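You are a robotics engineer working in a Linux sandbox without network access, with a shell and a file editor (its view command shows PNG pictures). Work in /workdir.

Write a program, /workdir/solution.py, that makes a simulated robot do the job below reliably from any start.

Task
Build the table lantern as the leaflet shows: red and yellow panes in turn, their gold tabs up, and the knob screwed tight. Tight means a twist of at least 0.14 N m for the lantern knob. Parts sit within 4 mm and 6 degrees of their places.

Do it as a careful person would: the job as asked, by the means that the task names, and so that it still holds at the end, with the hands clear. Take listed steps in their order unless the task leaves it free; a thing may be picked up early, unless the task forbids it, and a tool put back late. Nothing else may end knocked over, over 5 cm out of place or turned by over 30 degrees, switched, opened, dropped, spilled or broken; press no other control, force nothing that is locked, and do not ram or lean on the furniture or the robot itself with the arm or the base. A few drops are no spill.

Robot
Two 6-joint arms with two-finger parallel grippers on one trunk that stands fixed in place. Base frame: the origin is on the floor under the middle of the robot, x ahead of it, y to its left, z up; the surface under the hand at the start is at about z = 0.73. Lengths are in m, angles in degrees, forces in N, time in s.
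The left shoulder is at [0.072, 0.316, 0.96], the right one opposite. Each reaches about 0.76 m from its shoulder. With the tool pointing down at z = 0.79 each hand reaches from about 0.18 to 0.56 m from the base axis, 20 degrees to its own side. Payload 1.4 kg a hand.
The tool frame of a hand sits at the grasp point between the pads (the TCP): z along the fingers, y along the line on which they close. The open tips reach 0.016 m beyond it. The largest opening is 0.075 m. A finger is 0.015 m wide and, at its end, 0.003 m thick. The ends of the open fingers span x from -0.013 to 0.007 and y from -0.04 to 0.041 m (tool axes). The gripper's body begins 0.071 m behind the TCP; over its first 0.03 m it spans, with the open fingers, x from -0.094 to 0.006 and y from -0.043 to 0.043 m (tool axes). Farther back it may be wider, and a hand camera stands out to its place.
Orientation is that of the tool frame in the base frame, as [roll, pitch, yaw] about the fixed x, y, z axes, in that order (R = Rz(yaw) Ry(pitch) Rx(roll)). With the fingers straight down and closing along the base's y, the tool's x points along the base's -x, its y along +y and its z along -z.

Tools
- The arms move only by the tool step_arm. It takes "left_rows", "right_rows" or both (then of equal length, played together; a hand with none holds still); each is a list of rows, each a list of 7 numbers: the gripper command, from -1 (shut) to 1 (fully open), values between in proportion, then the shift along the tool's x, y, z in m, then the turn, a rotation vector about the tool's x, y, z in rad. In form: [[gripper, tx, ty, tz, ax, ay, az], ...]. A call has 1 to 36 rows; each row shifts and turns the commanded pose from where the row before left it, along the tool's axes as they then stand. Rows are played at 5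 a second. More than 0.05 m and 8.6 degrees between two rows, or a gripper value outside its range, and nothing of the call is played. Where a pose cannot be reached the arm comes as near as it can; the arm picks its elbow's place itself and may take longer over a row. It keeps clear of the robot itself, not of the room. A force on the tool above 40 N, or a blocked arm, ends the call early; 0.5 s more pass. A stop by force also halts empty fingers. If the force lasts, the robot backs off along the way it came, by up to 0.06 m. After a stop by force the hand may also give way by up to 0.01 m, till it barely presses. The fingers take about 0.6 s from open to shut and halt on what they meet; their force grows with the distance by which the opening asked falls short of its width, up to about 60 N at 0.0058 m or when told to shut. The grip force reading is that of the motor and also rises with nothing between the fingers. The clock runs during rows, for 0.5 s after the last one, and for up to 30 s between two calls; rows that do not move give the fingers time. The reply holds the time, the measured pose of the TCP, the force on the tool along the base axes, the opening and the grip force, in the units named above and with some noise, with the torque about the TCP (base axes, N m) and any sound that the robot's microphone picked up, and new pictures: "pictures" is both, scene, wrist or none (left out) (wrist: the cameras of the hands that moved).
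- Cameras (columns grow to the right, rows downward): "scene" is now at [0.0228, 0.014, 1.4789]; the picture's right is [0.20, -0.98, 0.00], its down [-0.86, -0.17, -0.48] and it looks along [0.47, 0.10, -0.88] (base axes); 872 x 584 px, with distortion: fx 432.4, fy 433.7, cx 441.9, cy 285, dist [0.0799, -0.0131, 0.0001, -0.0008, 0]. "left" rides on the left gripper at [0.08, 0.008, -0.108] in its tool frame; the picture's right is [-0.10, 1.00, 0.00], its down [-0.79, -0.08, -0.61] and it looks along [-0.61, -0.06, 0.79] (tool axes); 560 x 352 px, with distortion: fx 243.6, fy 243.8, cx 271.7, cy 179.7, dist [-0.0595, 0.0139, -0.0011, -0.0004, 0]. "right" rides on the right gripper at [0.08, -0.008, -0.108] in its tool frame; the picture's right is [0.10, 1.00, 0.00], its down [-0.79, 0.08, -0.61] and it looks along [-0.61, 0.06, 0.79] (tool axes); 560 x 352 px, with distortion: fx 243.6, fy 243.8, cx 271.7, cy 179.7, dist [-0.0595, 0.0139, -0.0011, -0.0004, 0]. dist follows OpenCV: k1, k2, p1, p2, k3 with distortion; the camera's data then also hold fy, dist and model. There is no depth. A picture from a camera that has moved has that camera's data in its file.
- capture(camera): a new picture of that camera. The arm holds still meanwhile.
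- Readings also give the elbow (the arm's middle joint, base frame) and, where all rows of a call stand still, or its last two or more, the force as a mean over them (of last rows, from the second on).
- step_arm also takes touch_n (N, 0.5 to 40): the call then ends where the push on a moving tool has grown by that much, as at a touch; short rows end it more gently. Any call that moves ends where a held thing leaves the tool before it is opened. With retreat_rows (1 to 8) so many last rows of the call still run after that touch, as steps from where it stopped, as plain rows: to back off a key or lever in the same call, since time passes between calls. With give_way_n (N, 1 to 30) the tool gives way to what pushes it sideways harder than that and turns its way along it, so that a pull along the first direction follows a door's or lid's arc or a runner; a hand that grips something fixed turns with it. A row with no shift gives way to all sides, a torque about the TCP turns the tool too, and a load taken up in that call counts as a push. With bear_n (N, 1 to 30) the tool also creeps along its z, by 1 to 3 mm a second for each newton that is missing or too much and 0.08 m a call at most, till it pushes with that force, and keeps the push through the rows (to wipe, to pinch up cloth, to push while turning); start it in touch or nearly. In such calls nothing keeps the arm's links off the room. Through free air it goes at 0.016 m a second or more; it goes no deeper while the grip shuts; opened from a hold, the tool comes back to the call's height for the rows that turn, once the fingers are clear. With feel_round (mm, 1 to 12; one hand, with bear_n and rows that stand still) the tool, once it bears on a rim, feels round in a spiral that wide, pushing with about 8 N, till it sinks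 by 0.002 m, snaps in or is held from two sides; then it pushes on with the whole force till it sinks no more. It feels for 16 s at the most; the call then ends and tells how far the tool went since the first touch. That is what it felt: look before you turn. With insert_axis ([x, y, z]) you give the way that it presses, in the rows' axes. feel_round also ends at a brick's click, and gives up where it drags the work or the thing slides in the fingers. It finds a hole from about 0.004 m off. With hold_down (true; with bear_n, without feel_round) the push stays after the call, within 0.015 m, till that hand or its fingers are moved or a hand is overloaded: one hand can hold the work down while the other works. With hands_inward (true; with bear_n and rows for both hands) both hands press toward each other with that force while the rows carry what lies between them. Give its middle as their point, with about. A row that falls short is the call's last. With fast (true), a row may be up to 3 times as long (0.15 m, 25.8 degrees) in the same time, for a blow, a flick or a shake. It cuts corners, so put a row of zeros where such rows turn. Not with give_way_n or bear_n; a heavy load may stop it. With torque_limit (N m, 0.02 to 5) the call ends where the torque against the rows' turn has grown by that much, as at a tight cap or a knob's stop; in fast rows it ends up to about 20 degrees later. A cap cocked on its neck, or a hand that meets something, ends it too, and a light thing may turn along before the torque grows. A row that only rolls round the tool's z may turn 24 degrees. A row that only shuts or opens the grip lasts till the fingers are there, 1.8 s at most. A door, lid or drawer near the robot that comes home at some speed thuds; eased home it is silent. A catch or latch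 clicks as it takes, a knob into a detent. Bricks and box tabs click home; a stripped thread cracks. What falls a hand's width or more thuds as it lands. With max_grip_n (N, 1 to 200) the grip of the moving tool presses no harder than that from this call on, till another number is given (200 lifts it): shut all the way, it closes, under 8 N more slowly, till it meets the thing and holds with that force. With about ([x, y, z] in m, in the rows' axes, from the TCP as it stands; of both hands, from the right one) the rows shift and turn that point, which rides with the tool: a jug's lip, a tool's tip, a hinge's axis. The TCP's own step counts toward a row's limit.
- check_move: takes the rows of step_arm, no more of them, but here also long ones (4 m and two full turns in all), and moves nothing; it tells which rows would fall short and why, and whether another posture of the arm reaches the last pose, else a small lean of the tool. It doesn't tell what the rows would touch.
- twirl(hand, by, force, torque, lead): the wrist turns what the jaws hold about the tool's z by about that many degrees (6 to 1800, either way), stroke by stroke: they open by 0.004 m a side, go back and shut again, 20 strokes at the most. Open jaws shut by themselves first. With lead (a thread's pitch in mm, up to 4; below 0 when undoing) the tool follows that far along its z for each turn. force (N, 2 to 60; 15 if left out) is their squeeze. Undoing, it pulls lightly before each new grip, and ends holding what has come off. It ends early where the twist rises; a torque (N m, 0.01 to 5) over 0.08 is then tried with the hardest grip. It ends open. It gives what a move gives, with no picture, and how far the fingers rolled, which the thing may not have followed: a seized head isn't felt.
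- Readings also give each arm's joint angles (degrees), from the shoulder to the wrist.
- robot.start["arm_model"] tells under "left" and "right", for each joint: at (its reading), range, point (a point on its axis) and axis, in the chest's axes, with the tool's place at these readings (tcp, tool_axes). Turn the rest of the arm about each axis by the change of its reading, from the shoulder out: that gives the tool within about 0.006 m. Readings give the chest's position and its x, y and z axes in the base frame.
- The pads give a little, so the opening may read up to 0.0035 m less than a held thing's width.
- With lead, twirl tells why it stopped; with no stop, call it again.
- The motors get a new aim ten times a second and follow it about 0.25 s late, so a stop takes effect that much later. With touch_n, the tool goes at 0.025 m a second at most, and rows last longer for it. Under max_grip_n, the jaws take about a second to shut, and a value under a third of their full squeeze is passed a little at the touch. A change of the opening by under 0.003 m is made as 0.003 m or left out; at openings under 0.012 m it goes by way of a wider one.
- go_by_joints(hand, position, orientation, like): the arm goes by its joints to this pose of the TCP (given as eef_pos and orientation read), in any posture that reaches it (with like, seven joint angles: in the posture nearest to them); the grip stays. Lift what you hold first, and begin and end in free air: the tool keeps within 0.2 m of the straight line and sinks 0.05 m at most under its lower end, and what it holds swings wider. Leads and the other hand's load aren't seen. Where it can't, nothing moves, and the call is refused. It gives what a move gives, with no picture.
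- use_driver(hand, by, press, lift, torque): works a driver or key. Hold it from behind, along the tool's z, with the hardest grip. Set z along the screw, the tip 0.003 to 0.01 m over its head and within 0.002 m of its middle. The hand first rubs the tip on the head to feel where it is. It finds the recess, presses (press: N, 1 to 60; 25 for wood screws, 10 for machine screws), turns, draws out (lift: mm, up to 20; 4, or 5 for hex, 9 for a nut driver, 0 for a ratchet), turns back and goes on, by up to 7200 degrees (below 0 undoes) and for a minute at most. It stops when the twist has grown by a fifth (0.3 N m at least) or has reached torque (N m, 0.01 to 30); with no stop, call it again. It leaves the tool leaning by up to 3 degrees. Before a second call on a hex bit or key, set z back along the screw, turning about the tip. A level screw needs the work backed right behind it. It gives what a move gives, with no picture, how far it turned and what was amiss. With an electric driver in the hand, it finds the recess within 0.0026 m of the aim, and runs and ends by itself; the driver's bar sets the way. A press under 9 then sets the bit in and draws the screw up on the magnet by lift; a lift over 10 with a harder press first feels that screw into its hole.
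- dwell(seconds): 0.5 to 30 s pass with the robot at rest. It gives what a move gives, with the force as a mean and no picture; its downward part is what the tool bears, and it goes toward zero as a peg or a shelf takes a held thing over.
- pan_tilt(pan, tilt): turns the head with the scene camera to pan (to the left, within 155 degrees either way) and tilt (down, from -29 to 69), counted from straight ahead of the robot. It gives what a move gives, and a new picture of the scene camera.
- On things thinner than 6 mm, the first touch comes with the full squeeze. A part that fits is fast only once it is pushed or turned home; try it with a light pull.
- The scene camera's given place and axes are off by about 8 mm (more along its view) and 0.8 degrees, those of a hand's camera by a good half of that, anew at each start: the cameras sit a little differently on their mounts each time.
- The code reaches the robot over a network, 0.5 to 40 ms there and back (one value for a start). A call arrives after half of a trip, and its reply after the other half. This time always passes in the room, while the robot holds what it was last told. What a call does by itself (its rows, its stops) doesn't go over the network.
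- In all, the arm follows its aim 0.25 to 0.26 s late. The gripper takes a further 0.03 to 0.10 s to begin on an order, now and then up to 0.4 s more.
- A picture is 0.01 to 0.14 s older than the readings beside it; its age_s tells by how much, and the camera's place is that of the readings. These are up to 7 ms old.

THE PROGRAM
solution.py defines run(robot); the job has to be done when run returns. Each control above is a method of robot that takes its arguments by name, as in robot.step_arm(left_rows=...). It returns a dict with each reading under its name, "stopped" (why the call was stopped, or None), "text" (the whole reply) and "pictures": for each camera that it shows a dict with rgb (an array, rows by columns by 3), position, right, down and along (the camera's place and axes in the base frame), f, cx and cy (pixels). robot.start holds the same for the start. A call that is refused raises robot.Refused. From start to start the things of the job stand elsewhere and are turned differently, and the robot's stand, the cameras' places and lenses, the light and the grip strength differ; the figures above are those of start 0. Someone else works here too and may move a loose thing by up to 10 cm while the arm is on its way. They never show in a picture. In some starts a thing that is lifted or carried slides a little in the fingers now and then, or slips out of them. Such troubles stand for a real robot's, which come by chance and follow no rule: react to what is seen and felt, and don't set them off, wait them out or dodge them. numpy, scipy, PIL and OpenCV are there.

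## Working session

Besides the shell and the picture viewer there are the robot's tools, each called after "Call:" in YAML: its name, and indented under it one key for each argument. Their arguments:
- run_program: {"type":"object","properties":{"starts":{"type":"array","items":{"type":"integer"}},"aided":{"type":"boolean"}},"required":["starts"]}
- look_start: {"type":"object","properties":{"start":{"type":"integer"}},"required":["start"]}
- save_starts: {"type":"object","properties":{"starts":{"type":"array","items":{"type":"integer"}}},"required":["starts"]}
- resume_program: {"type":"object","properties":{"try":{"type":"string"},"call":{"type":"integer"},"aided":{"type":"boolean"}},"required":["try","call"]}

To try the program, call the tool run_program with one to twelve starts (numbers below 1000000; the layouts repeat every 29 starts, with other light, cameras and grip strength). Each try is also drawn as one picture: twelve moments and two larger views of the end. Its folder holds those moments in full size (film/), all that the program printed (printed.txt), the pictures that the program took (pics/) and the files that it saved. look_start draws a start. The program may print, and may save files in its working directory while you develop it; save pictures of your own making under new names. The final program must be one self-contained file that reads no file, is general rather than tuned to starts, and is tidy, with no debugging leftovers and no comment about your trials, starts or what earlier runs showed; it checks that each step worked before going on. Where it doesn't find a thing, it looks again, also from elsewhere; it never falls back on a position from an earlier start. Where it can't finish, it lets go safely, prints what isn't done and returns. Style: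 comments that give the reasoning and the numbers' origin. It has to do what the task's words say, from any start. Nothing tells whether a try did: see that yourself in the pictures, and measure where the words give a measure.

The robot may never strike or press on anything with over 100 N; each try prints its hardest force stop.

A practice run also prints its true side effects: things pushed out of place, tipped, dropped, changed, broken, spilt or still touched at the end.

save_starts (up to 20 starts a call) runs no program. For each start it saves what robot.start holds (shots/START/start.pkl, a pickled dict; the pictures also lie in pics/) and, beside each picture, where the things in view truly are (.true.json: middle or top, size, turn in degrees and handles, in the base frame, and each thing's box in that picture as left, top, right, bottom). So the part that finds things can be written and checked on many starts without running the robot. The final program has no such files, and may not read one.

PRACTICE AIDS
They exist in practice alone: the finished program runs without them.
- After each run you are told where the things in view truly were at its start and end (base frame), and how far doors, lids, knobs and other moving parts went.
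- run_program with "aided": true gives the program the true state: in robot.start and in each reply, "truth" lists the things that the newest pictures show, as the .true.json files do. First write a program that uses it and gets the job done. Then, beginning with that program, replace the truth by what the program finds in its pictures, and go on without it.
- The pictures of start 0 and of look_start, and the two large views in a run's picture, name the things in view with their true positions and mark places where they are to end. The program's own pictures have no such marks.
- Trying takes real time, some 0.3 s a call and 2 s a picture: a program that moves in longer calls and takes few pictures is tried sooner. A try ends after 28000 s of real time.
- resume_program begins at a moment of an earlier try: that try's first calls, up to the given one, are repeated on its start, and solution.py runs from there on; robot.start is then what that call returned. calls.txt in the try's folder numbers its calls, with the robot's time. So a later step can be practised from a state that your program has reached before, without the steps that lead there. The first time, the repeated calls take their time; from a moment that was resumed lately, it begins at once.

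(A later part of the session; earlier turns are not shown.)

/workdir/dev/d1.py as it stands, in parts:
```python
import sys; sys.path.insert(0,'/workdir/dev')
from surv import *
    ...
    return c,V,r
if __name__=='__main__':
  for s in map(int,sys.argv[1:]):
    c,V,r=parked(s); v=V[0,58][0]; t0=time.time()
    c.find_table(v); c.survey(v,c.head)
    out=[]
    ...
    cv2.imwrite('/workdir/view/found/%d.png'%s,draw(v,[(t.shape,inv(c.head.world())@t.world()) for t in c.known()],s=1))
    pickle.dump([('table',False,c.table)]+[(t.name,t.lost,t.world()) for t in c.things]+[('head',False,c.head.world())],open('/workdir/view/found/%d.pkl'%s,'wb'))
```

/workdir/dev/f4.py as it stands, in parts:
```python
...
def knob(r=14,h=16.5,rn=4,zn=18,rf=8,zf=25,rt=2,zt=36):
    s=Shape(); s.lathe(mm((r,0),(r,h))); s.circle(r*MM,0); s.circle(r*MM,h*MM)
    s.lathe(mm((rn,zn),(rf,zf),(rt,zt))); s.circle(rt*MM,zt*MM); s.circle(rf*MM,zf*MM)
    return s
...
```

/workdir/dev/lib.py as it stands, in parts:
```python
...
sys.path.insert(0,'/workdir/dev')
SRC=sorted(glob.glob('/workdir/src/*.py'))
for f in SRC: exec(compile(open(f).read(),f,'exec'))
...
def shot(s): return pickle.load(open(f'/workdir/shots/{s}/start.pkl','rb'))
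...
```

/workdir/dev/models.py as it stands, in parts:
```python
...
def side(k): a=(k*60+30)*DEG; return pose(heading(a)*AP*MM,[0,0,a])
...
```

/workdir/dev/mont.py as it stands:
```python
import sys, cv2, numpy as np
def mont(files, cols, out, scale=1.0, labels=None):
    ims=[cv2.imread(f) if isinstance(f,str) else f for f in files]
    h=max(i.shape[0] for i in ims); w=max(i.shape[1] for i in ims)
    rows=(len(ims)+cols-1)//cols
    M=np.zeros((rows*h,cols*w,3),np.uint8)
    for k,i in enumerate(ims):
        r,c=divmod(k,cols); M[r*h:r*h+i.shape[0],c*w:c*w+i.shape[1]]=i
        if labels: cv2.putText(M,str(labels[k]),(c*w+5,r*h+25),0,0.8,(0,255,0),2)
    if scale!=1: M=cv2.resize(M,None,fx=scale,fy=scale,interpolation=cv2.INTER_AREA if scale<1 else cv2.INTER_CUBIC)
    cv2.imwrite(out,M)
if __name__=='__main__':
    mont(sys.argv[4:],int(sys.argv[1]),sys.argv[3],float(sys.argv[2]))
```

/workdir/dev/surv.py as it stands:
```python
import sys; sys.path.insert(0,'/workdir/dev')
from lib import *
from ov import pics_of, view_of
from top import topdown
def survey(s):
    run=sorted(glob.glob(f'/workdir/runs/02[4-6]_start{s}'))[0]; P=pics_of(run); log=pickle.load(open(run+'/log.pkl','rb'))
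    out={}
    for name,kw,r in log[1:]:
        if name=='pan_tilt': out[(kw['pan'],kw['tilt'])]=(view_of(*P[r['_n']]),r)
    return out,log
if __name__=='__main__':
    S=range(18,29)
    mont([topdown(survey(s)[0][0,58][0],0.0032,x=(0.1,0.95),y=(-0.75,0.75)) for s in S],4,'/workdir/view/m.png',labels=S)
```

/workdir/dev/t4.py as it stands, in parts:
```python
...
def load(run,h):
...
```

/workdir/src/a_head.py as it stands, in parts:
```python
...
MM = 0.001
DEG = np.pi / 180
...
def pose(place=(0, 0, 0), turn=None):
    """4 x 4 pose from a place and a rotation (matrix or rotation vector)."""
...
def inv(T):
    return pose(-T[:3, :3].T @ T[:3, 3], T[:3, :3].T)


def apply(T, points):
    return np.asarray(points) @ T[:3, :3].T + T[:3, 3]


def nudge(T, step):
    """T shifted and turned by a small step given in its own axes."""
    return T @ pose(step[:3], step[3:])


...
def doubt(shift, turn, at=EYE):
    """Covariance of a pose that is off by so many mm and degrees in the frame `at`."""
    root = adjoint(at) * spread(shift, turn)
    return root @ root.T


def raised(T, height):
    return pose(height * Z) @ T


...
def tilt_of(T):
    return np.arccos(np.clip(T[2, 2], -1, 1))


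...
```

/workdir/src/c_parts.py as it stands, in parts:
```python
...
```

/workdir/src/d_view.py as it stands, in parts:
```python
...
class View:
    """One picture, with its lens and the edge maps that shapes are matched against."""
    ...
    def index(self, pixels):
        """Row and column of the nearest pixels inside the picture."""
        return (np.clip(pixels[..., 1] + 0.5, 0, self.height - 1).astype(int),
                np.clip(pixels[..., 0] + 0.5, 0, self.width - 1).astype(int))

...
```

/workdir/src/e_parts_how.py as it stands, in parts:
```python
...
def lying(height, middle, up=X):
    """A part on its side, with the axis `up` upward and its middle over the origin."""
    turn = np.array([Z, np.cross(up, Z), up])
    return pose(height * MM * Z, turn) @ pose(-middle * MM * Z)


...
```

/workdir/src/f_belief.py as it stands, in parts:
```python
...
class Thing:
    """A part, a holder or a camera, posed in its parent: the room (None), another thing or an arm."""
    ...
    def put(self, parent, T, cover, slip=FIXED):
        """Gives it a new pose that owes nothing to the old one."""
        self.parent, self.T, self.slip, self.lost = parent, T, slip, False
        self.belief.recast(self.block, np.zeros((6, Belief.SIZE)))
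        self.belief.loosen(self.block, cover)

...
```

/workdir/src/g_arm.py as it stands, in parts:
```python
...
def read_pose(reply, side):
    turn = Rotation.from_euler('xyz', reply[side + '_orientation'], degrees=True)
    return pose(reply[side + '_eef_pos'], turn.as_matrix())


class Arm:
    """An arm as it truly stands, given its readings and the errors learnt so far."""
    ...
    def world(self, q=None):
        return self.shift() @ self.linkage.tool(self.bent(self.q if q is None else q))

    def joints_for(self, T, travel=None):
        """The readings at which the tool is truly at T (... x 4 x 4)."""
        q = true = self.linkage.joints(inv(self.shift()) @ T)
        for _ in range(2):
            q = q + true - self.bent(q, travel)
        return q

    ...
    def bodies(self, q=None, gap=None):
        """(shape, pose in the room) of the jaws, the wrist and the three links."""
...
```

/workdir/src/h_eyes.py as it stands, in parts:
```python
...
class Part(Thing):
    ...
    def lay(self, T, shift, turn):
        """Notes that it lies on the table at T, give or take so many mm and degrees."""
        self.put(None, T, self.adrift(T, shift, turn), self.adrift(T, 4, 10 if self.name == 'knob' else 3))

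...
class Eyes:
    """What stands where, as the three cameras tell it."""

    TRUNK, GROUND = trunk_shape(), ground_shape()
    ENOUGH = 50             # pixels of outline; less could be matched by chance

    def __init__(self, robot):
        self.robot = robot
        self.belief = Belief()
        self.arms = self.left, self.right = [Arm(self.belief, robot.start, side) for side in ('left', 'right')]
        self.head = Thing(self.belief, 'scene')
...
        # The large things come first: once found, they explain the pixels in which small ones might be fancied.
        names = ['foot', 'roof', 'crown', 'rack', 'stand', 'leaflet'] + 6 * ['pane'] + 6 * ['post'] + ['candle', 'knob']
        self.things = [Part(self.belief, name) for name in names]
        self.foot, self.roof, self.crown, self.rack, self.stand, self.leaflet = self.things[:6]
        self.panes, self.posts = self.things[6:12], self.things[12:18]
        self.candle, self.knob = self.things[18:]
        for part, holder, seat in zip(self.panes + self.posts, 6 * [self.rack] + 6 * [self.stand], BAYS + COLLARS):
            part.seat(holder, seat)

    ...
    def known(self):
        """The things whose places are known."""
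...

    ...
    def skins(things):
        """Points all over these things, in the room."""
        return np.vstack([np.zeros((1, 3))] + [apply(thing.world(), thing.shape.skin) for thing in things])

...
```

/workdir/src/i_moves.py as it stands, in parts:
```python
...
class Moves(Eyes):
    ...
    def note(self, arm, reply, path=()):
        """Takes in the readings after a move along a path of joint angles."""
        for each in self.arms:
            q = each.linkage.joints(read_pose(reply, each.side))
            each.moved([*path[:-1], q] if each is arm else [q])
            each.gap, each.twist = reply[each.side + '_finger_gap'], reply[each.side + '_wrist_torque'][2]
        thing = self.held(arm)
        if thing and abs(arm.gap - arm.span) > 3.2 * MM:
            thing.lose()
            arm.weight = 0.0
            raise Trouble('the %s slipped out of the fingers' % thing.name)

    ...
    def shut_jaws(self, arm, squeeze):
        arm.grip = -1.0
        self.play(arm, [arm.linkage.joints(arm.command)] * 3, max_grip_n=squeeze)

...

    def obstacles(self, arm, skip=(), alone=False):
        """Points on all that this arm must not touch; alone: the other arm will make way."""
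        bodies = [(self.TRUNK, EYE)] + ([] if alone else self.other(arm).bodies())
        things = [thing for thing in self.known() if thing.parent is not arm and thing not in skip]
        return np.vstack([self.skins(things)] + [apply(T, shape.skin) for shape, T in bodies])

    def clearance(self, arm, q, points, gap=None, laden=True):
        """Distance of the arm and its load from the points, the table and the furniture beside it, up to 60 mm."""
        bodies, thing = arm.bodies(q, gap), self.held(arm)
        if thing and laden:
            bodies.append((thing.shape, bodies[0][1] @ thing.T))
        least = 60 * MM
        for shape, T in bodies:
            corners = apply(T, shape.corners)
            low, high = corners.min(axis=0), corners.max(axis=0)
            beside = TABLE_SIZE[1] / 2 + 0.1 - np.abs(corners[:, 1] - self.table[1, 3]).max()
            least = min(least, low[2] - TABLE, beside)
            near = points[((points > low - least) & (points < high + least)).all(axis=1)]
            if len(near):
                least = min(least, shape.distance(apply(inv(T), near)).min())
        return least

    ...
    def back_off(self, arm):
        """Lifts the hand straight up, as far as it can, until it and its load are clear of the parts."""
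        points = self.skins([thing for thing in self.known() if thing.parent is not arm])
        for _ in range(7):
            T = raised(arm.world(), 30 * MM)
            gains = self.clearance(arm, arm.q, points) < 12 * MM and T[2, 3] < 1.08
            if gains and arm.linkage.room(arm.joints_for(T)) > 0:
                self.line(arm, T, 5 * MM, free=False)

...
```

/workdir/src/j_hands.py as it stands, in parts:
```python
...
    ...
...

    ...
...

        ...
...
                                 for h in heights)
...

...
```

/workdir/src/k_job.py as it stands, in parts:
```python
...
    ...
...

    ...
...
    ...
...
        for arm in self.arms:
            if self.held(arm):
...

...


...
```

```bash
        across: a heading that the line of sight should cross; busy: (shape, pose) pairs to keep clear of.
        """
        tools = [arm.world()]
        for facing, slope, distance in itertools.product(AROUND, (-15, -5, 5, 15), (0.28, 0.33, 0.38, 0.43)):
            down = dip + slope * DEG
            sight = np.cos(down) * heading(facing * DEG) - np.sin(down) * Z
            # The camera sees past the fingers best some 18 degrees off the tool's axis.
            tools.append(grasp(target - distance * sight, facing * DEG, 72 * DEG - down) @ pose(-arm.mount[:3, 3]))
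        tools = np.array(tools)
        q, cameras = arm.joints_for(tools), tools @ arm.mount
        sights = target - cameras[:, :3, 3]
        # Near is sharp; the elbow should stay over the robot's own platform; staying put saves a move.
        merits = -2 * np.linalg.norm(sights, axis=1) - 0.7 * np.abs(np.arcsin(-unit(sights)[:, 2]) - dip)
        merits -= 0.3 * np.maximum(np.sign(arm.linkage.base[1]) * q[:, 0], 0) + 0.3 * np.maximum(-q[:, 1], 0)
        if across is not None:
            merits += np.abs(np.sin(np.arctan2(sights[:, 1], sights[:, 0]) - across))
        x, y, z = apply(inv(cameras[0]), target)
        merits[0] += 0.4 if abs(x) < 0.35 * z and -0.55 * z < y < -0.1 * z and z < 0.46 else -np.inf
        merits[arm.linkage.room(q) < 3 * DEG] = -np.inf
        points = np.vstack([self.obstacles(arm)] + [apply(T, shape.skin) for shape, T in busy])
        screens = [(thing.shape, thing.world()) for thing in self.known()] + [(self.TRUNK, EYE)]
        for best in np.argsort(-merits)[:np.isfinite(merits).sum()]:
            # What stands within a hand's breadth of the target belongs to the view.
            end, eye = target - 0.13 * unit(sights[best]), cameras[best, :3, 3]
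            if any(shape.hides(apply(inv(T), [end]), apply(inv(T), eye), 5 * MM)[0] for shape, T in screens):
                continue
            if self.clearance(arm, q[best], points, JAW_SPAN) > (45 if best else 38) * MM:
                if best:
                    self.travel(arm, tools[best])
                self.open_jaws(arm, JAW_SPAN)
                return True
        return False

    def peer(self, target, across=None):
        """Looks down on a place with the nearest idle hand that can, and checks all that shows."""
        for arm in sorted(self.arms, key=lambda arm: np.linalg.norm(arm.linkage.base - target)):
            if not self.held(arm) and self.watch(arm, target, 55 * DEG, across):
                view = self.picture(arm.camera)
                self.survey(view, arm.camera)
                return view, arm.camera
        return None
E
cat > src/j_hands.py <<'E'


# ---------------------------------------------------------------- taking, fitting and setting down

# hold: the tool's pose in the part's frame; goal: which of the goals on offer.
Plan = namedtuple('Plan', 'arm grip hold goal')


class Hands(Moves):
    """Picks parts up and brings them into their seats or onto the table."""

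    # The corners of the hand that come nearest to the table: fingertips, body, camera.
    KEEL = mm((6, 0, 15), (-7, 0, 15), (-94, 0, -65), (92, 0, -95), (111, 0, -120))
    HOVER = 70 * MM         # the look before a grasp is from this high, where the fingers clear a post's top
    LEAD_IN = 15 * MM       # a part is brought to this height over its first touch

    # ------------------------------------------------------------ choosing how

    def ease(self, arm, grip, poses, heights):
        """How well an arm can have each hold on a part at these poses and heights, in radians; -inf: not at all."""
        tools = poses[..., None, :, :] @ grip.holds
        true = inv(arm.shift()) @ tools
        room = np.min([arm.linkage.room(arm.linkage.joints(raised(true, h)) - arm.errors[0]) for h in heights], axis=0)
        lowest = (tools[..., 2, :3] @ self.KEEL.T).min(axis=-1) + tools[..., 2, 3] + heights[0]
        able = (room > 2 * DEG) & (lowest > TABLE + 1.5 * MM) & (np.abs(tools[..., 2, 1]) < 0.3)
        lean = np.abs(np.arccos(-tools[..., 2, 2].clip(-1, 1)) - grip.tilt * DEG)
        return np.where(able, np.minimum(room, 15 * DEG) + 0.1 * room - 0.25 * lean, -np.inf)

    def ways(self, thing, T):
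        """(arm, grip, ease of each hold) for taking a thing that stands at T (... x 4 x 4, all upright or all lying)."""
        grips = thing.kind.grips if T[..., 2, 2].mean() > 0.7 else thing.kind.side_grips
        return [(arm, grip, self.ease(arm, grip, T, (0, self.HOVER))) for arm in self.arms for grip in grips]

    def present_ways(self, thing):
        """The ways to take a thing as it stands now; a thing in the hand stays there."""
        if thing.parent in self.arms:
            return [(thing.parent, thing.parent.holding._replace(holds=inv(thing.T)[None]), np.array([20 * DEG]))]
        return self.ways(thing, thing.world())

    def heights(self, thing):
        """The heights over its seat at which a part must be within reach."""
        joint = thing.kind.joint
        return np.linspace(joint.rest, joint.entry + self.LEAD_IN, 3)

    def prospect(self, ways, goals, heights):
        """The ease of the best way to one of the goals, by reach alone."""
        return np.max([np.minimum(take, self.ease(arm, grip, goals, heights).max(axis=-2)).max(axis=-1)
                       for arm, grip, take in ways], axis=0)

    def choose(self, thing, goals, heights, worth=0):
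        """The plan that leaves the joints most room and the hand clear at both ends, or None."""
        options = []
        for arm, grip, take in self.present_ways(thing):
            put = self.ease(arm, grip, goals, heights)
            merits = np.minimum(take, put) + 0.3 * (take + put) + np.reshape(worth, (-1, 1))
            options += [(merits[goal, hold], Plan(arm, grip, grip.holds[hold], goal)) for goal, hold in np.argwhere(np.isfinite(merits))]
        points, rooms = self.obstacles(None, [thing], alone=True), {}

        def room(plan, T, heights):
            tool = T @ plan.hold
            key = (plan.arm, plan.grip.opening, heights[-1], (tool.round(3) + 0.0).tobytes())
            if key not in rooms:
                rooms[key] = min(self.clearance(plan.arm, plan.arm.joints_for(raised(tool, h)), points, plan.grip.opening, False)
                                 for h in heights)
            return rooms[key]

        # Up to 8 mm, each millimetre of room for the hand counts like a degree and a half of the joints'.
        best, best_merit = None, -np.inf
        for merit, plan in sorted(options, key=lambda option: -option[0]):
            if merit < best_merit or len(rooms) > 1200:
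                break
            at_take = 8 * MM if thing.parent is plan.arm else room(plan, thing.world(), np.linspace(0, self.HOVER, 3))
            if at_take > 0.5 * MM:
                both = np.minimum([at_take, room(plan, goals[plan.goal], heights)], 8 * MM)
                merit -= 1.5 * DEG * (16 - both.sum() / MM)
                if both.min() > 0.5 * MM and merit > best_merit:
                    best, best_merit = plan, merit
        return best

    def free_poses(self, thing, rest, step, turns):
        """Poses in which a thing can rest on the table clear of all others, with these headings."""
        corners = apply(rest, thing.shape.corners)
        places = self.grid(step, 0)
        poses = np.array([pose(place, turn * Z) for place in places[places[:, 0] < 0.62] for turn in turns])
        others = self.obstacles(None, [thing], alone=True)
        rim = corners[ConvexHull(corners[:, :2]).vertices]
        rim = np.vstack([rim, (rim + np.roll(rim, 1, axis=0)) / 2, rim / 2])
        rims = rim @ poses[:, :3, :3].transpose(0, 2, 1) + poses[:, None, :3, 3]
        clear = cKDTree(others[others[:, 2] < TABLE + 0.2, :2]).query(rims[..., :2], distance_upper_bound=0.02)[0].min(axis=1) > 15 * MM
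        on_top = (np.abs(apply(inv(self.table), rims)[..., :2]) < TABLE_SIZE / 2 - 10 * MM).all(axis=(1, 2))
        return poses[clear & on_top] @ rest

    # ------------------------------------------------------------ doing it

    def marks(self):
        """The large things at rest, by which the cameras keep their bearings."""
        return [thing for thing in self.things[:6] if thing.parent not in self.arms]

    def confirm(self, cameras, things):
        """Looks at the things and at the large ones around; one that is not there ends the step."""
        seen = self.look(cameras, [mark for mark in self.marks() if mark not in things] + things)
        for thing in things:
            if seen[thing] is False:
                raise Trouble('the %s is not where it was' % thing.name)
        return seen

    def inspect(self, arm, things):
        """Looks with the hand's own camera, which cannot judge distance well, and with the two others across it."""
        return self.confirm([self.other(arm).camera, arm.camera, self.head], things)

    def make_way(self, thing, plan, goal, heights):
        """Posts the idle arm where it sees the goal from the side, or else parks it."""
        arm, idle = plan.arm, self.other(plan.arm)
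        stops = [raised(T @ plan.hold, h) for T in (thing.world(), goal) for h in (0, heights[-1], self.HOVER)]
        busy = [body for T in stops for body in arm.bodies(arm.joints_for(T), plan.grip.opening)]
        busy += [(thing.shape, raised(T, h)) for T in (thing.world(), goal) for h in (0, heights[-1])]
        target = goal[:3, 3] + (heights[1] + 0.03) * Z
        if not self.watch(idle, target, 25 * DEG, yaw_of(goal @ plan.hold), busy):
            self.park(idle)

    def take(self, thing, plan):
        arm, grip, hold, _ = plan
        holder = [thing.parent] if thing.parent else []
        self.open_jaws(arm, grip.opening)
        self.travel(arm, raised(thing.world() @ hold, self.HOVER))
        self.confirm([arm.camera], holder + [thing])
        self.line(arm, raised(thing.world() @ hold, 25 * MM))
        if not self.confirm([arm.camera], holder + [thing])[thing]:
            raise Trouble('the %s does not show clearly' % thing.name)
        self.line(arm, thing.world() @ hold, 5 * MM)
        self.settle(arm, thing.world() @ hold, mm((0, -20, 8), (0, 20, 8)), 1.2 * MM)
        self.relax(arm)
        self.shut_jaws(arm, grip.squeeze)
        # The pads give about a millimetre.
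        if abs(arm.gap + 1.2 * MM - grip.width) > 3 * MM:
            self.open_jaws(arm, grip.opening)
            raise Trouble('the fingers did not close on the %s' % thing.name)
        rise = thing.kind.joint.entry + self.LEAD_IN if thing.parent in self.family(self.foot) else thing.kind.rise
        thing.haunts = [(thing.parent, thing.T)] if thing.parent else []
        # The pads centre the thing and square it to themselves; it stays free to pivot between them.
        pads = inv(thing.world()) @ arm.world() @ PAD
        thing.pass_to(arm, doubt([.5, 1, .5], [1, 1.5, 1], pads), doubt([3, .5, 3], [1.5, 7, 1.5], pads))
        thing.T[1, 3] -= apply(thing.T @ hold, PAD[:3, 3])[1]
        arm.holding, arm.span, arm.weight = grip, arm.gap, thing.kind.weight
        self.line(arm, raised(arm.world(), rise), 4 * MM)

    def let_go(self, arm):
        """Opens the hand on a thing that already counts as resting, and lifts it clear."""
        arm.weight = 0.0
        self.relax(arm)
        self.open_jaws(arm, arm.holding.opening)
        self.line(arm, raised(arm.world(), 30 * MM), 5 * MM)
        self.back_off(arm)

    def put_down(self, thing, goal):
        arm = thing.parent
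        self.travel(arm, raised(goal, 25 * MM) @ inv(thing.T))
        self.inspect(arm, [thing])
        # Aimed a little under the table, the soft arm gives the load up to it.
        self.line(arm, raised(goal, -1 * MM - 0.4 * MM * arm.weight) @ inv(thing.T), 3 * MM, free=False)
        thing.lay(pose([*thing.world()[:2, 3], goal[2, 3]], goal[:3, :3]), 3, 3)
        self.let_go(arm)
        self.inspect(arm, [thing])

    def sink(self, thing, base, seat):
        """Lowers a part toward its seat as long as it goes; True if it gets there.

        Pressed hard onto a rim, a leaning tool skids off. So each step asks for little more than the
        part has reached, and only the middle of a long way, where it is guided, is gone in strides.
        """
        arm, joint = thing.parent, thing.kind.joint

        def height():
            return (inv(base.world() @ seat) @ thing.world())[2, 3]

        while height() > joint.rest + 1 * MM:
            before = height()
            stride = np.clip(min(2 * (joint.entry - before), before - 16 * MM), 6 * MM, 40 * MM)
            aim = max(min(before, joint.entry) - stride, joint.rest - 1.5 * MM)
            self.line(arm, raised(base.world() @ seat, aim) @ inv(thing.T), max(2 * MM, stride / 8), free=False)
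            if height() > min(before, joint.entry) - 0.4 * (min(before, joint.entry) - aim):
                break
        return height() < joint.rest + 2.5 * MM

    def insert(self, thing, base, seat):
        """Brings a held part into its seat on the base, and lets go once the cameras see it there."""
        arm, joint = thing.parent, thing.kind.joint

        def tool(height):
            return raised(base.world() @ seat, height) @ inv(thing.T)

        thing.haunts = thing.haunts[:1] + [(base, seat)]
        self.travel(arm, tool(joint.entry + self.LEAD_IN))
        self.inspect(arm, [base, thing])
        # The cameras are least sure along the hand's line of sight, so a miss is followed by tries along it.
        for offset in mm(0, 0, 1.3, -1.3, 2.5, -2.5):
            self.line(arm, tool(joint.entry + 5 * MM), 4 * MM)
            self.inspect(arm, [base, thing])
            self.settle(arm, pose(offset * heading(yaw_of(arm.world()))) @ tool(joint.entry + 3 * MM),
                        apply(thing.T, joint.points), joint.tolerance)
            for _ in range(2):
                if not self.sink(thing, base, seat):
                    break
                # A part that is pushed up in the fingers lets the hand sink all the same.
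                self.inspect(arm, [base, thing])
                if (inv(base.world() @ seat) @ thing.world())[2, 3] < joint.rest + 2.5 * MM:
                    thing.seat(base, seat)
                    self.let_go(arm)
                    self.inspect(arm, [base, thing])
                    return
            self.belief.loosen(thing.block, 0.1 * thing.slip)
        raise Trouble('the %s does not go into its seat' % thing.name)
E
cat > src/k_job.py <<'E'


# ---------------------------------------------------------------- the job

class Job(Hands):
    """The leaflet's steps: foot, candle, six posts, crown, six panes in turn, roof, knob."""

    BOSS = 86.5 * MM        # on the roof: where the knob comes home
    TURNING = Grip(grasps(mm(0, 0, 11.5), [0], [35]), 28 * MM, 38 * MM, 20, 35)
    SWINGS = np.arange(63, -64, -7) * DEG       # a stroke, clockwise from above: the thread is right-handed

    def __init__(self, robot):
        super().__init__(robot)
        self.stages = [[self.candle], self.posts, [self.crown], self.panes, [self.roof], [self.knob]]
        self.idle_twists = [0.1]        # N m: the wrist's friction, as read while the knob runs free
        self.tight = False

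    # ------------------------------------------------------------ seats

    def seats(self, part):
        """What a part sits on, and its seats there (seats x the turns in which it fits each)."""
        base, places, count = {
            'candle': (self.foot, [pose(FLOOR * Z)], 24),
            'post': (self.foot, raised(np.array(SOCKETS), FLOOR), 24),
            'crown': (self.foot, [pose((FLOOR + POST - PEG) * Z)], 6),
            'pane': (self.crown, raised(np.array(SLOTS), PEG - POST), 2),
            'roof': (self.crown, [pose(4 * MM * Z)], 6),
            'knob': (self.roof, [pose(92 * MM * Z)], 24)}[part.name]
        return base, np.array(places)[:, None] @ spins(count)

    def seat_of(self, part):
        """Which seat a part is seen to sit in, well within the task's 4 mm and 6 degrees, or None."""
        base, seats = self.seats(part)
        for index, turns in enumerate(seats if part.parent is base and not part.lost else []):
            for seat in turns:
                step = step_between(seat, part.T)
                if np.linalg.norm(step[:3]) < 3 * MM and np.linalg.norm(step[3:5 + bool(part.kind.period)]) < 4.5 * DEG:
                    return index
        return None

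    def is_yellow(self, pane):
        """Green over red is about 0.25 on a red pane and 0.7 on a yellow one."""
        for _ in range(2):
            if not pane.tints and pane in self.known():
                self.peer(apply(pane.world(), 100 * MM * Z), yaw_of(pane.world()))
        if not pane.tints:
            raise Trouble("a pane's colour does not show")
        return np.median(pane.tints) > 0.45

    def choices(self, parts):
        """(part, seat) pairs still to do, the best first.

        The hand's camera hangs low behind the fingers, so it takes the nearest parts first and fills the farthest seats first.
        """
        base, seats = self.seats(parts[0])
        taken = {part.fitted - 1: part for part in parts if part.fitted}
        loose = [part for part in parts if not part.fitted]
        arm = min(self.arms, key=lambda arm: np.linalg.norm(arm.linkage.base - loose[0].world()[:3, 3]))
        loose.sort(key=lambda part: (part.parent not in self.arms, part.parent is not base,
                                     np.linalg.norm(part.world()[:2, 3] - arm.linkage.base[:2])))
        free = sorted(set(range(len(seats))) - set(taken),
                      key=lambda k: -np.linalg.norm((base.world() @ seats[k, 0])[:2, 3] - arm.linkage.base[:2]))
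        pairs = [(part, k) for k in free for part in loose]
        if parts is self.panes:
            yellow = {pane: self.is_yellow(pane) for pane in parts}
            ease = {(pane, k): max(-1, self.prospect(self.present_ways(pane), base.world() @ seats[k], self.heights(pane))) for pane, k in pairs}
            orders = [list(zip(loose, order)) for order in itertools.permutations(free)]
            orders = [order for order in orders
                      if len({yellow[pane] ^ k % 2 for pane, k in order + [(pane, k) for k, pane in taken.items()]}) == 1]
            if not orders:
                raise Trouble('the panes do not show as three red and three yellow')
            orders.sort(key=lambda order: sorted(ease[pair] for pair in order), reverse=True)
            pairs = list(dict.fromkeys(pair for order in orders for pair in order))
        # A part in the hand, or one that hangs on the lantern, comes before all others.
        urgent = loose[0].parent in self.arms or loose[0].parent is base
        return [(part, k) for part, k in pairs if part is loose[0] or not urgent]

    # ------------------------------------------------------------ the steps

    def get_ready(self):
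        """Finds everything with the head, then lets each hand's camera learn where its arm truly is."""
        self.survey(self.find_table(), self.head)
        self.seek(self.foot)
        for arm, thing in [(self.left, self.rack), (self.right, self.crown)]:
            for target in [self.foot, thing] if thing in self.known() else [self.foot]:
                if self.watch(arm, target.world()[:3, 3] + 0.05 * Z, 55 * DEG):
                    self.survey(self.picture(arm.camera), arm.camera)
            self.park(arm)
        for thing in self.things:
            if thing is not self.leaflet:
                self.seek(thing)

    def convenience(self, feet):
        """For each pose of the foot, the ease of the hardest thing to be done on it."""
        places = {self.foot: feet}
        eases = []
        for parts in self.stages:
            base, seats = self.seats(parts[0])
            goals = places[base][:, None, None] @ seats
            places[parts[0]] = goals[:, 0, 0]
            if parts[0] is self.knob:
                eases.append(np.max([self.stroke(arm, goals[:, 0, 0, :3, 3])[1] for arm in self.arms], axis=0))
                continue
            ways = [(*each[0][:2], np.max([take for *_, take in each], axis=0)) for each in zip(*[self.ways(part, part.world()) for part in parts])]
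            if not parts[0].kind.period:        # round parts: one turn in the seat stands for all, with any heading of the hand
                goals = goals[:, :, :1]
                ways = [(arm, grip, take.max()) for arm, grip, take in ways]
            eases.append(self.prospect(ways, goals, self.heights(parts[0])[::2]).min(axis=1))
        return np.maximum(eases, -10 * DEG).min(axis=0)

    def place_foot(self):
        """Where the lantern would stand out of easy reach, its foot is first set nearer, by as little as will do."""
        foot = self.foot
        self.seek(foot)
        now = -np.inf if foot.parent else self.convenience(foot.world()[None])[0]
        if now > 3 * DEG:
            return
        goals = self.free_poses(foot, EYE, 15 * MM, yaw_of(foot.world()) + np.array([-15, 0, 15]) * DEG)
        shifts = np.linalg.norm(goals[:, :2, 3] - foot.world()[:2, 3], axis=1)
        goals, shifts = goals[shifts < 0.18], shifts[shifts < 0.18]
        worth = np.minimum(self.convenience(goals), 8 * DEG)
        plan = self.choose(foot, goals, (0, 25 * MM), np.where(worth > now + 1.5 * DEG, 10 * (worth - 0.3 * shifts), -np.inf))
        if plan:
            self.carry(foot, plan, goals[plan.goal], (0, 25 * MM))
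            self.put_down(foot, goals[plan.goal])

    def carry(self, thing, plan, goal, heights):
        self.make_way(thing, plan, goal, heights)
        if thing.parent is not plan.arm:
            self.take(thing, plan)

    def shunt(self, part, goals=None):
        """Lays a part on the table, where given so that it can next be brought to one of the goals."""
        options = []
        for rest in part.kind.rests:
            upright = tilt_of(rest) < 1 * DEG
            turns = np.arange(0, part.kind.period or 1 if upright else 360, 20) * DEG
            poses = self.free_poses(part, rest, 40 * MM, turns)
            worth = -0.5 * np.linalg.norm(poses[:, :2, 3] - part.world()[:2, 3], axis=1)
            if goals is not None and len(poses):
                worth += 2 * np.maximum(self.prospect(self.ways(part, poses), goals, self.heights(part)), -30 * DEG)
            options.append((poses, worth))
        poses, worth = map(np.concatenate, zip(*options))
        plan = self.choose(part, poses, (0, 25 * MM), worth)
        if not plan:
            raise Trouble('no hand can handle the %s where it is' % part.name)
        self.carry(part, plan, poses[plan.goal], (0, 25 * MM))
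        self.put_down(part, poses[plan.goal])

    def add_one(self, parts):
        """Fits one more of these parts."""
        self.survey(self.picture(self.head), self.head)
        base, seats = self.seats(parts[0])
        for thing in [base] + parts:
            self.seek(thing)
        if self.count_in(parts):
            return
        for _ in range(3):
            for part in parts:
                if tilt_of(part.world()) > 45 * DEG and not part.parent:
                    # Which end of a lying part is which shows only from near.
                    picture = self.peer(apply(part.world(), part.shape.corners.mean(axis=0)))
                    if picture and not self.find(*picture, part):
                        raise Trouble('the %s does not show from near' % part.name)
            choices = self.choices(parts)
            for part, k in choices:
                goals = base.world() @ seats[k]
                plan = self.choose(part, goals, self.heights(part))
                if plan:
                    self.carry(part, plan, goals[plan.goal], self.heights(part))
                    self.insert(part, base, seats[k, plan.goal])
                    if not self.count_in([part]):
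                        raise Trouble('the %s does not sit right' % part.name)
                    return
            part, k = choices[0]
            self.shunt(part, base.world() @ seats[k])
        raise Trouble('the %s cannot be brought within reach of its seat' % part.name)

    def count_in(self, parts):
        """Ticks off those that are newly seen in their seats; True if there are any."""
        newly = [part for part in parts if not part.fitted and self.seat_of(part) is not None]
        for part in newly:
            part.fitted = 1 + self.seat_of(part)
        if self.roof in newly:
            # From here on only the stud matters, and the whole roof's outline would place it a millimetre off.
            self.roof.shape = roof_shape(whole=False)
            self.belief.loosen(self.roof.block, doubt([1, 1, 0.5], 0))
        return bool(newly)

    # ------------------------------------------------------------ screwing the knob down

    def stroke(self, arm, centres):
        """For a knob at these places: the middle heading of the best stroke, and that stroke's ease."""
        out = np.arctan2(centres[:, 1] - arm.linkage.base[1], centres[:, 0] - arm.linkage.base[0])
        knobs = np.array([[pose(centre, (middle + swing) * Z) for swing in self.SWINGS[::3]] for centre, middle in zip(centres, out)])
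        return out, self.ease(arm, self.TURNING, knobs, (0, 20 * MM)).min(axis=(1, 2))

    def screw(self):
        """Turns the knob stroke by stroke. The hand cannot point straight down this high, so it leans and swings round."""
        knob, hold = self.knob, self.TURNING.holds[0]
        arm = max(self.arms, key=lambda arm: self.stroke(arm, knob.world()[None, :3, 3])[1][0])
        swings = self.stroke(arm, knob.world()[None, :3, 3])[0] + self.SWINGS

        def tools(centre, swings):
            return np.array([pose(centre, swing * Z) @ hold for swing in swings])

        self.park(self.other(arm))
        self.open_jaws(arm, 50 * MM)
        self.travel(arm, raised(tools(knob.world()[:3, 3], swings)[0], 45 * MM))
        self.confirm([arm.camera, self.head], [self.roof, knob])
        self.line(arm, tools(knob.world()[:3, 3], swings)[0], 5 * MM)
        lead, firm, strain = np.zeros(3), False, 0.0
        for _ in range(40):
            self.belief.loosen(knob.block, doubt([.1, .1, .4], 0))
            self.confirm([arm.camera], [self.roof, knob])
            centre, proud = knob.world()[:3, 3], knob.T[2, 3] - self.BOSS
            self.settle(arm, tools(centre, swings)[0], PAD[None, :3, 3], 1.5 * MM)
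            # A light grip lets the knob centre itself; at 0.0075 N m for each newton it would slip before the knob is tight.
            firm = firm or proud < 1.2 * MM
            self.shut_jaws(arm, 45 if firm else self.TURNING.squeeze)
            if abs(arm.gap + 1.2 * MM - self.TURNING.width) > 3 * MM:
                raise Trouble('the fingers did not close on the knob')
            # Until the thread has taken, the hand bears down a little.
            path = tools(centre - (1.0 * MM if proud > 4.3 * MM else 0) * Z, swings)
            at = 0
            while at < len(path) - 1:
                stride = 2 if firm else 9
                self.trace(arm, path[at:at + stride + 1])
                at = min(at + stride, len(path) - 1)
                before, strain = strain, arm.twist - np.median(self.idle_twists)
                if firm and (strain > 0.27 or min(before, strain) > 0.17):
                    self.tight = True
                    arm.holding = self.TURNING
                    self.let_go(arm)
                    self.confirm([arm.camera, self.head], [self.roof, knob])
                    return
                if not firm:
                    self.idle_twists.append(arm.twist)
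                    if strain > 0.08:
                        firm = True
                        self.shut_jaws(arm, 45)
            self.relax(arm)
            self.open_jaws(arm, self.TURNING.opening)
            # The swing back ends off by much the same each time.
            self.trace(arm, tools(centre + lead, swings[::-1]))
            lead -= 0.6 * ((arm.world() @ inv(hold))[:3, 3] - centre)
        raise Trouble('the knob does not come tight')

    # ------------------------------------------------------------ when something goes wrong

    def seek(self, thing):
        """Looks for a lost thing with the hands' cameras all over the table, beginning where it was last."""
        places = self.grid(0.2, 0.1)
        for place in sorted(places[places[:, 0] < 0.75], key=lambda place: np.linalg.norm(place - thing.world()[:3, 3])):
            if thing in self.known():
                return
            self.peer(place)
        if thing not in self.known():
            raise Trouble('the %s is nowhere to be seen' % thing.name)

    def withdraw(self):
        """Brings both arms to rest from wherever a step has left them."""
        for arm in self.arms:
            self.sync(arm)
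            if arm.grip == -1 and not self.held(arm):
                self.open_jaws(arm, min(arm.gap + 12 * MM, JAW_SPAN))
            self.back_off(arm)
        for arm in sorted(self.arms, key=lambda arm: abs(arm.world()[1, 3])):
            self.park(arm)

    def recover(self):
        """Clears the head's view and takes stock; what is not where it was counts as lost until it is found."""
        self.withdraw()
        view = self.picture(self.head)
        self.survey(view, self.head)
        for thing in self.known():
            if not thing.fitted and not thing.parent in self.arms and self.locate([(self.head, view)], thing) is False:
                thing.lose()

    def attempt(self, step, *arguments):
        """Does a step, taking stock and trying again up to four times."""
        for tries in range(5):
            try:
                if tries:
                    self.recover()
                return step(*arguments)
            except (Trouble, self.robot.Refused) as trouble:
                print('Trouble:', trouble)
        raise Trouble('a step failed five times')

    def build(self):
        for arm in self.arms:
            self.see_fingers(arm, View(self.robot.start['pictures'][arm.side]))
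        self.attempt(self.withdraw)
        self.attempt(self.get_ready)
        self.attempt(self.place_foot)
        for parts in self.stages:
            while not all(part.fitted for part in parts):
                self.attempt(self.add_one, parts)
        self.attempt(self.screw)

    def finish(self):
        """Lays down whatever is still in a hand, and parks."""
        for arm in self.arms:
            if self.held(arm):
                self.shunt(self.held(arm))
        self.withdraw()

    def undone(self):
        names = [part.name for parts in self.stages for part in parts if not part.fitted]
        return ['fit %d x %s' % (names.count(name), name) for name in dict.fromkeys(names)] + ['screw the knob tight'] * (not self.tight)


def run(robot):
    job = Job(robot)
    for task in (job.build, lambda: job.attempt(job.finish)):
        try:
            task()
        except Trouble as trouble:
            print('Giving up:', trouble)
    print('Not done: ' + ', '.join(job.undone()) if job.undone() else 'The lantern is built and its knob is tight.')
E
python3 - <<'E'
import re
def sub(f,a,b,n=1):
    s=open(f).read(); assert a in s,(f,a); open(f,'w').write(s.replace(a,b))
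sub('src/a_head.py','from scipy.spatial import ConvexHull','from scipy.spatial import ConvexHull, cKDTree')
sub('src/c_parts.py','TABLE = 0.73\n','TABLE, JAW_SPAN = 0.73, 0.075\n')
sub('src/g_arm.py',"""        self.gap, self.grip, self.force = start[side + '_finger_gap'], 1.0, np.zeros(3)
        self.travel, self.weight = np.zeros(6), 0.0
""","""        self.gap, self.grip, self.twist = start[side + '_finger_gap'], 1.0, 0.0
        self.travel = np.zeros(6)
        self.holding, self.span, self.weight = None, 0.0, 0.0      # of a held thing: its Grip, the gap on it, its weight
""")
sub('src/h_eyes.py',"""        self.lost, self.fitted = True, False
""","""        self.lost, self.fitted = True, 0        # fitted: the number of its seat on the lantern, from 1
""")
sub('src/h_eyes.py',"""    def seat(self, parent, T):""","""    def lose(self):
        \"\"\"Notes that its place is unknown; the last one is kept, to begin the search there.\"\"\"
        if self.parent and not isinstance(self.parent, Arm):
            self.haunts = self.haunts + [(self.parent, self.T)]
        self.put(None, self.world(), FIXED)
        self.lost = True

    def seat(self, parent, T):""")
sub('src/h_eyes.py',"self.table = None       # the pose of the table's top","self.table = pose([0.55, 0, TABLE])     # the middle of its top")
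s=open('src/h_eyes.py').read()
a=s.index('    def turn_head('); b=s.index('    def grid(')
s=s[:a]+'''    # ------------------------------------------------------------ finding things anew

    def find_table(self):
        """Turns the head to the table and returns its picture. The window's rails look like the far edge, so several distances are tried."""
        view = View(self.robot.pan_tilt(pan=0, tilt=58)['pictures']['scene'])
        self.head.put(None, view.read, doubt([5, 5, 12], 0.7))
        fits = [Fit(view, table_shape(), inv(view.read) @ pose([x, 0, TABLE]), doubt([20, 80, 12], [0.7, 0.7, 2]), self.hiders(self.head, []))
                for x in np.arange(0.42, 0.7, 0.05)]
        best = max(fits, key=lambda fit: fit.share)
        if best.share < 0.4:
            raise Trouble('the table does not show')
        self.table = flat(view.read @ best.pose())
        return view

'''+s[b:]
s=s.replace("""        return [thing for thing in self.things if not thing.lost and not getattr(thing.parent, 'lost', False)]""","""        return [thing for thing in self.things if not thing.astray()]""")
s=s.replace("""    def rests(self):""","""    def astray(self):
        \"\"\"Whether it is lost, or sits on something that is.\"\"\"
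        return self.lost or isinstance(self.parent, Part) and self.parent.astray()

    def rests(self):""")
s=s.replace("if thing.fitted or thing.parent in self.arms or getattr(thing.parent, 'lost', False):","if thing.fitted or thing.parent in self.arms or thing.parent and thing.parent.astray():")
open('src/h_eyes.py','w').write(s)
sub('src/d_view.py',"""        skin, outlines, found = random.choice(shape.skin, 32), {}, []
""","""        skin, outlines, found = random.choice(shape.skin, 32), {}, []
        reach = 3 if self.camera[2, 3] > TABLE + 0.5 else 5       # about half the places' spacing, in pixels
""")
sub('src/d_view.py',"[..., ::-1] * [1, -1], 3) * shows","[..., ::-1] * [1, -1], reach) * shows")
E
./build.sh
```

```text
2079 solution.py
```

```bash
cd /workdir && cat > dev/edit.py <<'E'
def sub(f,a,b):
    f='/workdir/src/'+f+'.py' if '/' not in f else f
    s=open(f).read(); assert s.count(a)==1,(f,s.count(a),a); open(f,'w').write(s.replace(a,b))
def between(f,a,b,new):
    f='/workdir/src/'+f+'.py' if '/' not in f else f
    s=open(f).read(); i=s.index(a); j=s.index(b,i+1) if b else len(s); open(f,'w').write(s[:i]+new+s[j:])
E
python3 - <<'E'
import sys; sys.path.insert(0,'dev')
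from edit import *
between('i_moves','    def obstacles(','    def clearance(','''    def fixtures(self, skip=None):
        """Points on the robot's trunk and on all things at rest."""
        return np.vstack([self.TRUNK.skin, self.skins([thing for thing in self.known() if thing.parent not in self.arms and thing is not skip])])

    def obstacles(self, arm):
        """Points on all that this arm must not touch."""
        other = self.other(arm)
        return np.vstack([self.fixtures(), self.skins([thing for thing in self.things if thing.parent is other])]
                         + [apply(T, shape.skin) for shape, T in other.bodies()])

''')
sub('j_hands','points, rooms = self.obstacles(None, [thing], alone=True), {}','points, rooms = self.fixtures(thing), {}')
sub('j_hands','others = self.obstacles(None, [thing], alone=True)','others = self.fixtures(thing)')
sub('i_moves',"points = self.skins([thing for thing in self.known() if thing.parent is not arm])","points = self.fixtures()")
sub('k_job',"""            ways = [(*each[0][:2], np.max([take for *_, take in each], axis=0)) for each in zip(*[self.ways(part, part.world()) for part in parts])]
""","""            ways = [(arm, grip, take.max(axis=0)) for arm, grip, take in self.ways(parts[0], np.array([part.world() for part in parts]))]
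""")
sub('h_eyes',"self.head = Thing(self.belief, 'scene')","self.head = Thing(self.belief, 'scene', T=View(robot.start['pictures']['scene']).read, cover=self.HEAD_DOUBT)")
sub('h_eyes',"self.head.put(None, view.read, doubt([5, 5, 12], 0.7))","self.head.put(None, view.read, self.HEAD_DOUBT)")
sub('h_eyes',"    ENOUGH = 50 ","    HEAD_DOUBT = doubt([5, 5, 12], 0.7)\n    ENOUGH = 50 ")
s=open('dev/d1.py').read()
s=s.replace("c.find_table(v); c.survey","c.robot.pan_tilt=lambda **k:{'pictures':{'scene':{**r['pictures']['scene'],'rgb':(v.rgb*255).round().astype('uint8')}}}; c.find_table(); c.survey")
open('dev/d1.py','w').write(s)
E
cat > dev/sim.py <<'E'
# kinematic dry run of the job's planning with perfect eyes
import sys; sys.path.insert(0,'/workdir/dev')
from lib import *
import traceback
V=int(os.environ.get('V',0))
class Bot:
    class Refused(Exception): pass
    def __init__(s,start):
        s.start=start; s.T={k:read_pose(start,k) for k in('left','right')}; s.gap={k:0.075 for k in s.T}; s.t=0; s.n=0; s.pics=0; s.twist=0.1; s.worst=(1,'')
    def reply(s):
        r={'stopped':None,'text':''}; s.n+=1
        for k,T in s.T.items():
            r[k+'_eef_pos']=T[:3,3]; r[k+'_orientation']=Rotation.from_matrix(T[:3,:3]).as_euler('xyz',degrees=True); r[k+'_finger_gap']=s.gap[k]; r[k+'_wrist_torque']=[0,0,s.twist]
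        return r
    def go_by_joints(s,**k): return s.reply()
    def step_arm(s,**kw):
        for k in s.T:
            for row in kw.get(k+'_rows',[]):
                assert np.linalg.norm(row[1:4])<=0.05 and np.linalg.norm(row[4:])<=8.6*DEG
                s.T[k]=nudge(s.T[k],np.array(row[1:])); s.t+=0.2
                if row[0]>-1: s.gap[k]=(row[0]+1)/2*0.075
                elif 'max_grip_n' in kw: s.gap[k]=s.width-0.0012
        s.t+=0.5
        return s.reply()
Arm.sag=lambda s,q:np.zeros(6)
class Sim(Job):
    def __init__(c,s):
        super().__init__(Bot(shot(s))); c.s=s; c.notes=[]; c.strokes=0
        for a in c.arms: a.lead*=0; a.errors*=0
    def reveal(c):
        F=pickle.load(open('/workdir/view/found/%d.pkl'%c.s,'rb')); c.table=F[0][2]
        for t,(n,lost,T) in zip(c.things,F[1:]):
            if lost: T=pose([0.19,0.06,TABLE],90*DEG*Z)@lying(14,18)
            if t.parent is None: t.lay(T,1,1)
        for p,y in zip(c.panes,(0,1,1,0,0,1)): p.tints=[y]
    def find_table(c): c.reveal()
    def adapt(c,*a): pass
    def see_fingers(c,*a): pass
    def picture(c,cam): c.robot.pics+=1
    def survey(c,*a): pass
    def find(c,*a): return True
    def locate(c,v,t): return True
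    def take(c,t,plan):
        c.robot.width=plan.grip.width; T=t.world()@plan.hold
        c.say('take',t.name,plan.arm.side,'w%.0f'%(plan.grip.width/MM),'tilt %.0f'%(180-tilt_of(T)/DEG),'room %.0f'%(plan.arm.linkage.room(plan.arm.joints_for(T))/DEG),'clear %.1f'%(c.clearance(plan.arm,plan.arm.joints_for(T),c.fixtures(t),plan.grip.opening)/MM))
        super().take(t,plan)
    def say(c,*a):
        if V: print('   %4.0fs cpu %3.0f'%(c.robot.t,time.process_time()-c.t0),*a,flush=True)
    def insert(c,t,base,seat):
        a=t.parent; q=a.joints_for(raised(base.world()@seat,t.kind.joint.rest)@inv(t.T)); room=min(a.linkage.room(a.joints_for(raised(base.world()@seat,h)@inv(t.T))) for h in c.heights(t))
        cl=c.clearance(a,q,c.fixtures(),a.holding.opening,False)/MM
        c.say('  insert room %.0f clear %.1f'%(room/DEG,cl))
        c.notes.append('%s%s%.0f/%.0f'%(t.name[:2],a.side[0].upper(),180-tilt_of(a.world(q))/DEG,room/DEG)+('!%.1f'%cl if cl<2 else ''))
        super().insert(t,base,seat)
    def put_down(c,t,goal):
        c.notes.append('[%s->%s]'%(t.name,(goal[:2,3]/MM).round().astype(int))); c.say('  put down',goal[:3,3]); super().put_down(t,goal)
    def watch(c,arm,*a,**k):
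        q=arm.q; r=super().watch(arm,*a,**k)
        if not r: c.notes.append('(blind)')
        if not r or np.abs(arm.q-q).max()>0.01: c.say('  watch',arm.side,r,(arm.q/DEG).round(),'d %.2f'%np.linalg.norm(arm.camera.world()[:3,3]-a[0]))
        return r
    def convenience(c,feet):
        r=super().convenience(feet)
        if len(feet)==1: c.notes.append('foot%s conv %.1f'%((feet[0,:2,3]/MM).round().astype(int),r[0]/DEG))
        else: c.notes.append('best %.1f of %d'%(r.max()/DEG,len(r)))
        return r
    def shut_jaws(c,arm,sq):
        if c.knob.fitted:
            c.robot.width=0.028; c.strokes+=1
            if c.strokes==1: c.notes.append('screw%s %.0f'%(arm.side[0].upper(),c.stroke(arm,c.knob.world()[None,:3,3])[1][0]/DEG))
            if c.strokes>1: c.robot.twist=0.5
        super().shut_jaws(arm,sq)
if __name__=='__main__':
  for s in map(int,sys.argv[1:]):
    c=Sim(s); c.t0=time.process_time()
    try: c.build(); c.finish()
    except Trouble as e: c.notes.append('GAVE UP %s %s'%(e,c.undone()))
    print(s,'sim %.0f cpu %.0f calls %d pics %d'%(c.robot.t,time.process_time()-c.t0,c.robot.n,c.robot.pics),' '.join(c.notes),flush=True)
E
export OMP_NUM_THREADS=1 OPENBLAS_NUM_THREADS=1
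(python3 dev/d1.py $(seq 0 28) > /tmp/a.txt 2>&1 &) ; V=1 timeout 500 python3 dev/sim.py 27
```

```text
     18s cpu   1   watch left True [-20.   5. 113.  46.  14.  38.] d 0.28
     23s cpu   1   watch left True [ 16.  10.  99.  53. -10. -27.] d 0.33
     33s cpu   2   watch right True [ 47.   4. 105.  40.  -7. -11.] d 0.38
     38s cpu   2   watch right True [ 43.   2. 115.  57.  21.  72.] d 0.28
     49s cpu   2   watch right True [ 46.   1. 121.  17.  -9. -10.] d 0.33
     49s cpu   2 take candle left w38 tilt 25 room 18 clear 26.3
     67s cpu   3   insert room 34 clear 26.1
     81s cpu   3 take post left w16 tilt 25 room 36 clear 13.9
     95s cpu   3   insert room 24 clear 27.6
    117s cpu   4 take post left w16 tilt 25 room 39 clear 14.2
    129s cpu   4   insert room 28 clear 37.1
    149s cpu   5   watch right True [ 23.  -1. 121.  31. -32. -43.] d 0.33
    149s cpu   5 take post left w16 tilt 25 room 40 clear 13.9
    160s cpu   5   insert room 29 clear 36.9
    183s cpu   7   watch right True [ 25.  -3. 149. -15. -42. -29.] d 0.43
    183s cpu   7 take post left w16 tilt 25 room 40 clear 23.9
    195s cpu   7   insert room 35 clear 39.5
    210s cpu   7 take post left w16 tilt 25 room 36 clear 13.9
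    221s cpu   7   insert room 36 clear 39.5
    244s cpu   8 take post left w16 tilt 25 room 35 clear 36.5
    257s cpu   8   insert room 39 clear 31.1
    277s cpu  11   watch right False [ 25.  -3. 149. -15. -42. -29.] d 0.35
    283s cpu  11 take crown left w22 tilt 20 room 22 clear 1.9
    298s cpu  11   insert room 32 clear 25.1
    320s cpu  13   watch right True [ 16.   2. 111.  48. -50. -66.] d 0.33
    320s cpu  13 take pane left w5 tilt 25 room 33 clear 27.8
    333s cpu  13   insert room 17 clear 3.0
    364s cpu  17   watch right True [ 25.  -3. 112.  32. -38. -36.] d 0.43
    364s cpu  17 take pane left w5 tilt 25 room 29 clear 27.8
    378s cpu  17   insert room 15 clear 3.0
    408s cpu  22 take pane left w60 tilt 30 room 29 clear 35.5
    422s cpu  22   insert room 20 clear 3.1
    449s cpu  25   watch right False [ 25.  -3. 112.  32. -38. -36.] d 0.42
    455s cpu  25 take pane left w60 tilt 30 room 25 clear 35.5
    467s cpu  25   insert room 15 clear 3.5
    498s cpu  27   watch right True [ 34.   1. 118.  13. -20. -16.] d 0.33
    498s cpu  27 take pane left w60 tilt 35 room 23 clear 36.7
    510s cpu  27   insert room 17 clear 3.0
    538s cpu  28   watch right True [ 56.  -4. 110.  35.  17.  20.] d 0.33
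    538s cpu  28 take pane left w60 tilt 40 room 20 clear 26.0
    550s cpu  28   insert room 19 clear 3.4
    580s cpu  29   watch left True [ 10.  -1. 103.  72.  52.  81.] d 0.28
    580s cpu  29 take roof right w30 tilt 40 room 26 clear 26.2
    594s cpu  29   insert room 16 clear 27.4
    621s cpu  30   watch right True [  2.   4. 119.  61.  11. 108.] d 0.28
    630s cpu  30   watch left True [-72.  -1.  92.  84. -61. -84.] d 0.28
    630s cpu  30 take knob right w28 tilt 20 room 27 clear 5.4
    645s cpu  31   insert room 14 clear 9.8
27 sim 705 cpu 32 calls 319 pics 251 foot[403 123] conv 12.9 caL25/34 poL25/24 poL25/28 poL25/29 poL25/35 poL25/36 poL25/39 (blind) crL20/32 paL25/17 paL25/15 paL30/20 (blind) paL30/15 paL35/17 paL40/19 roR40/16 knR70/14 screwL 17
```

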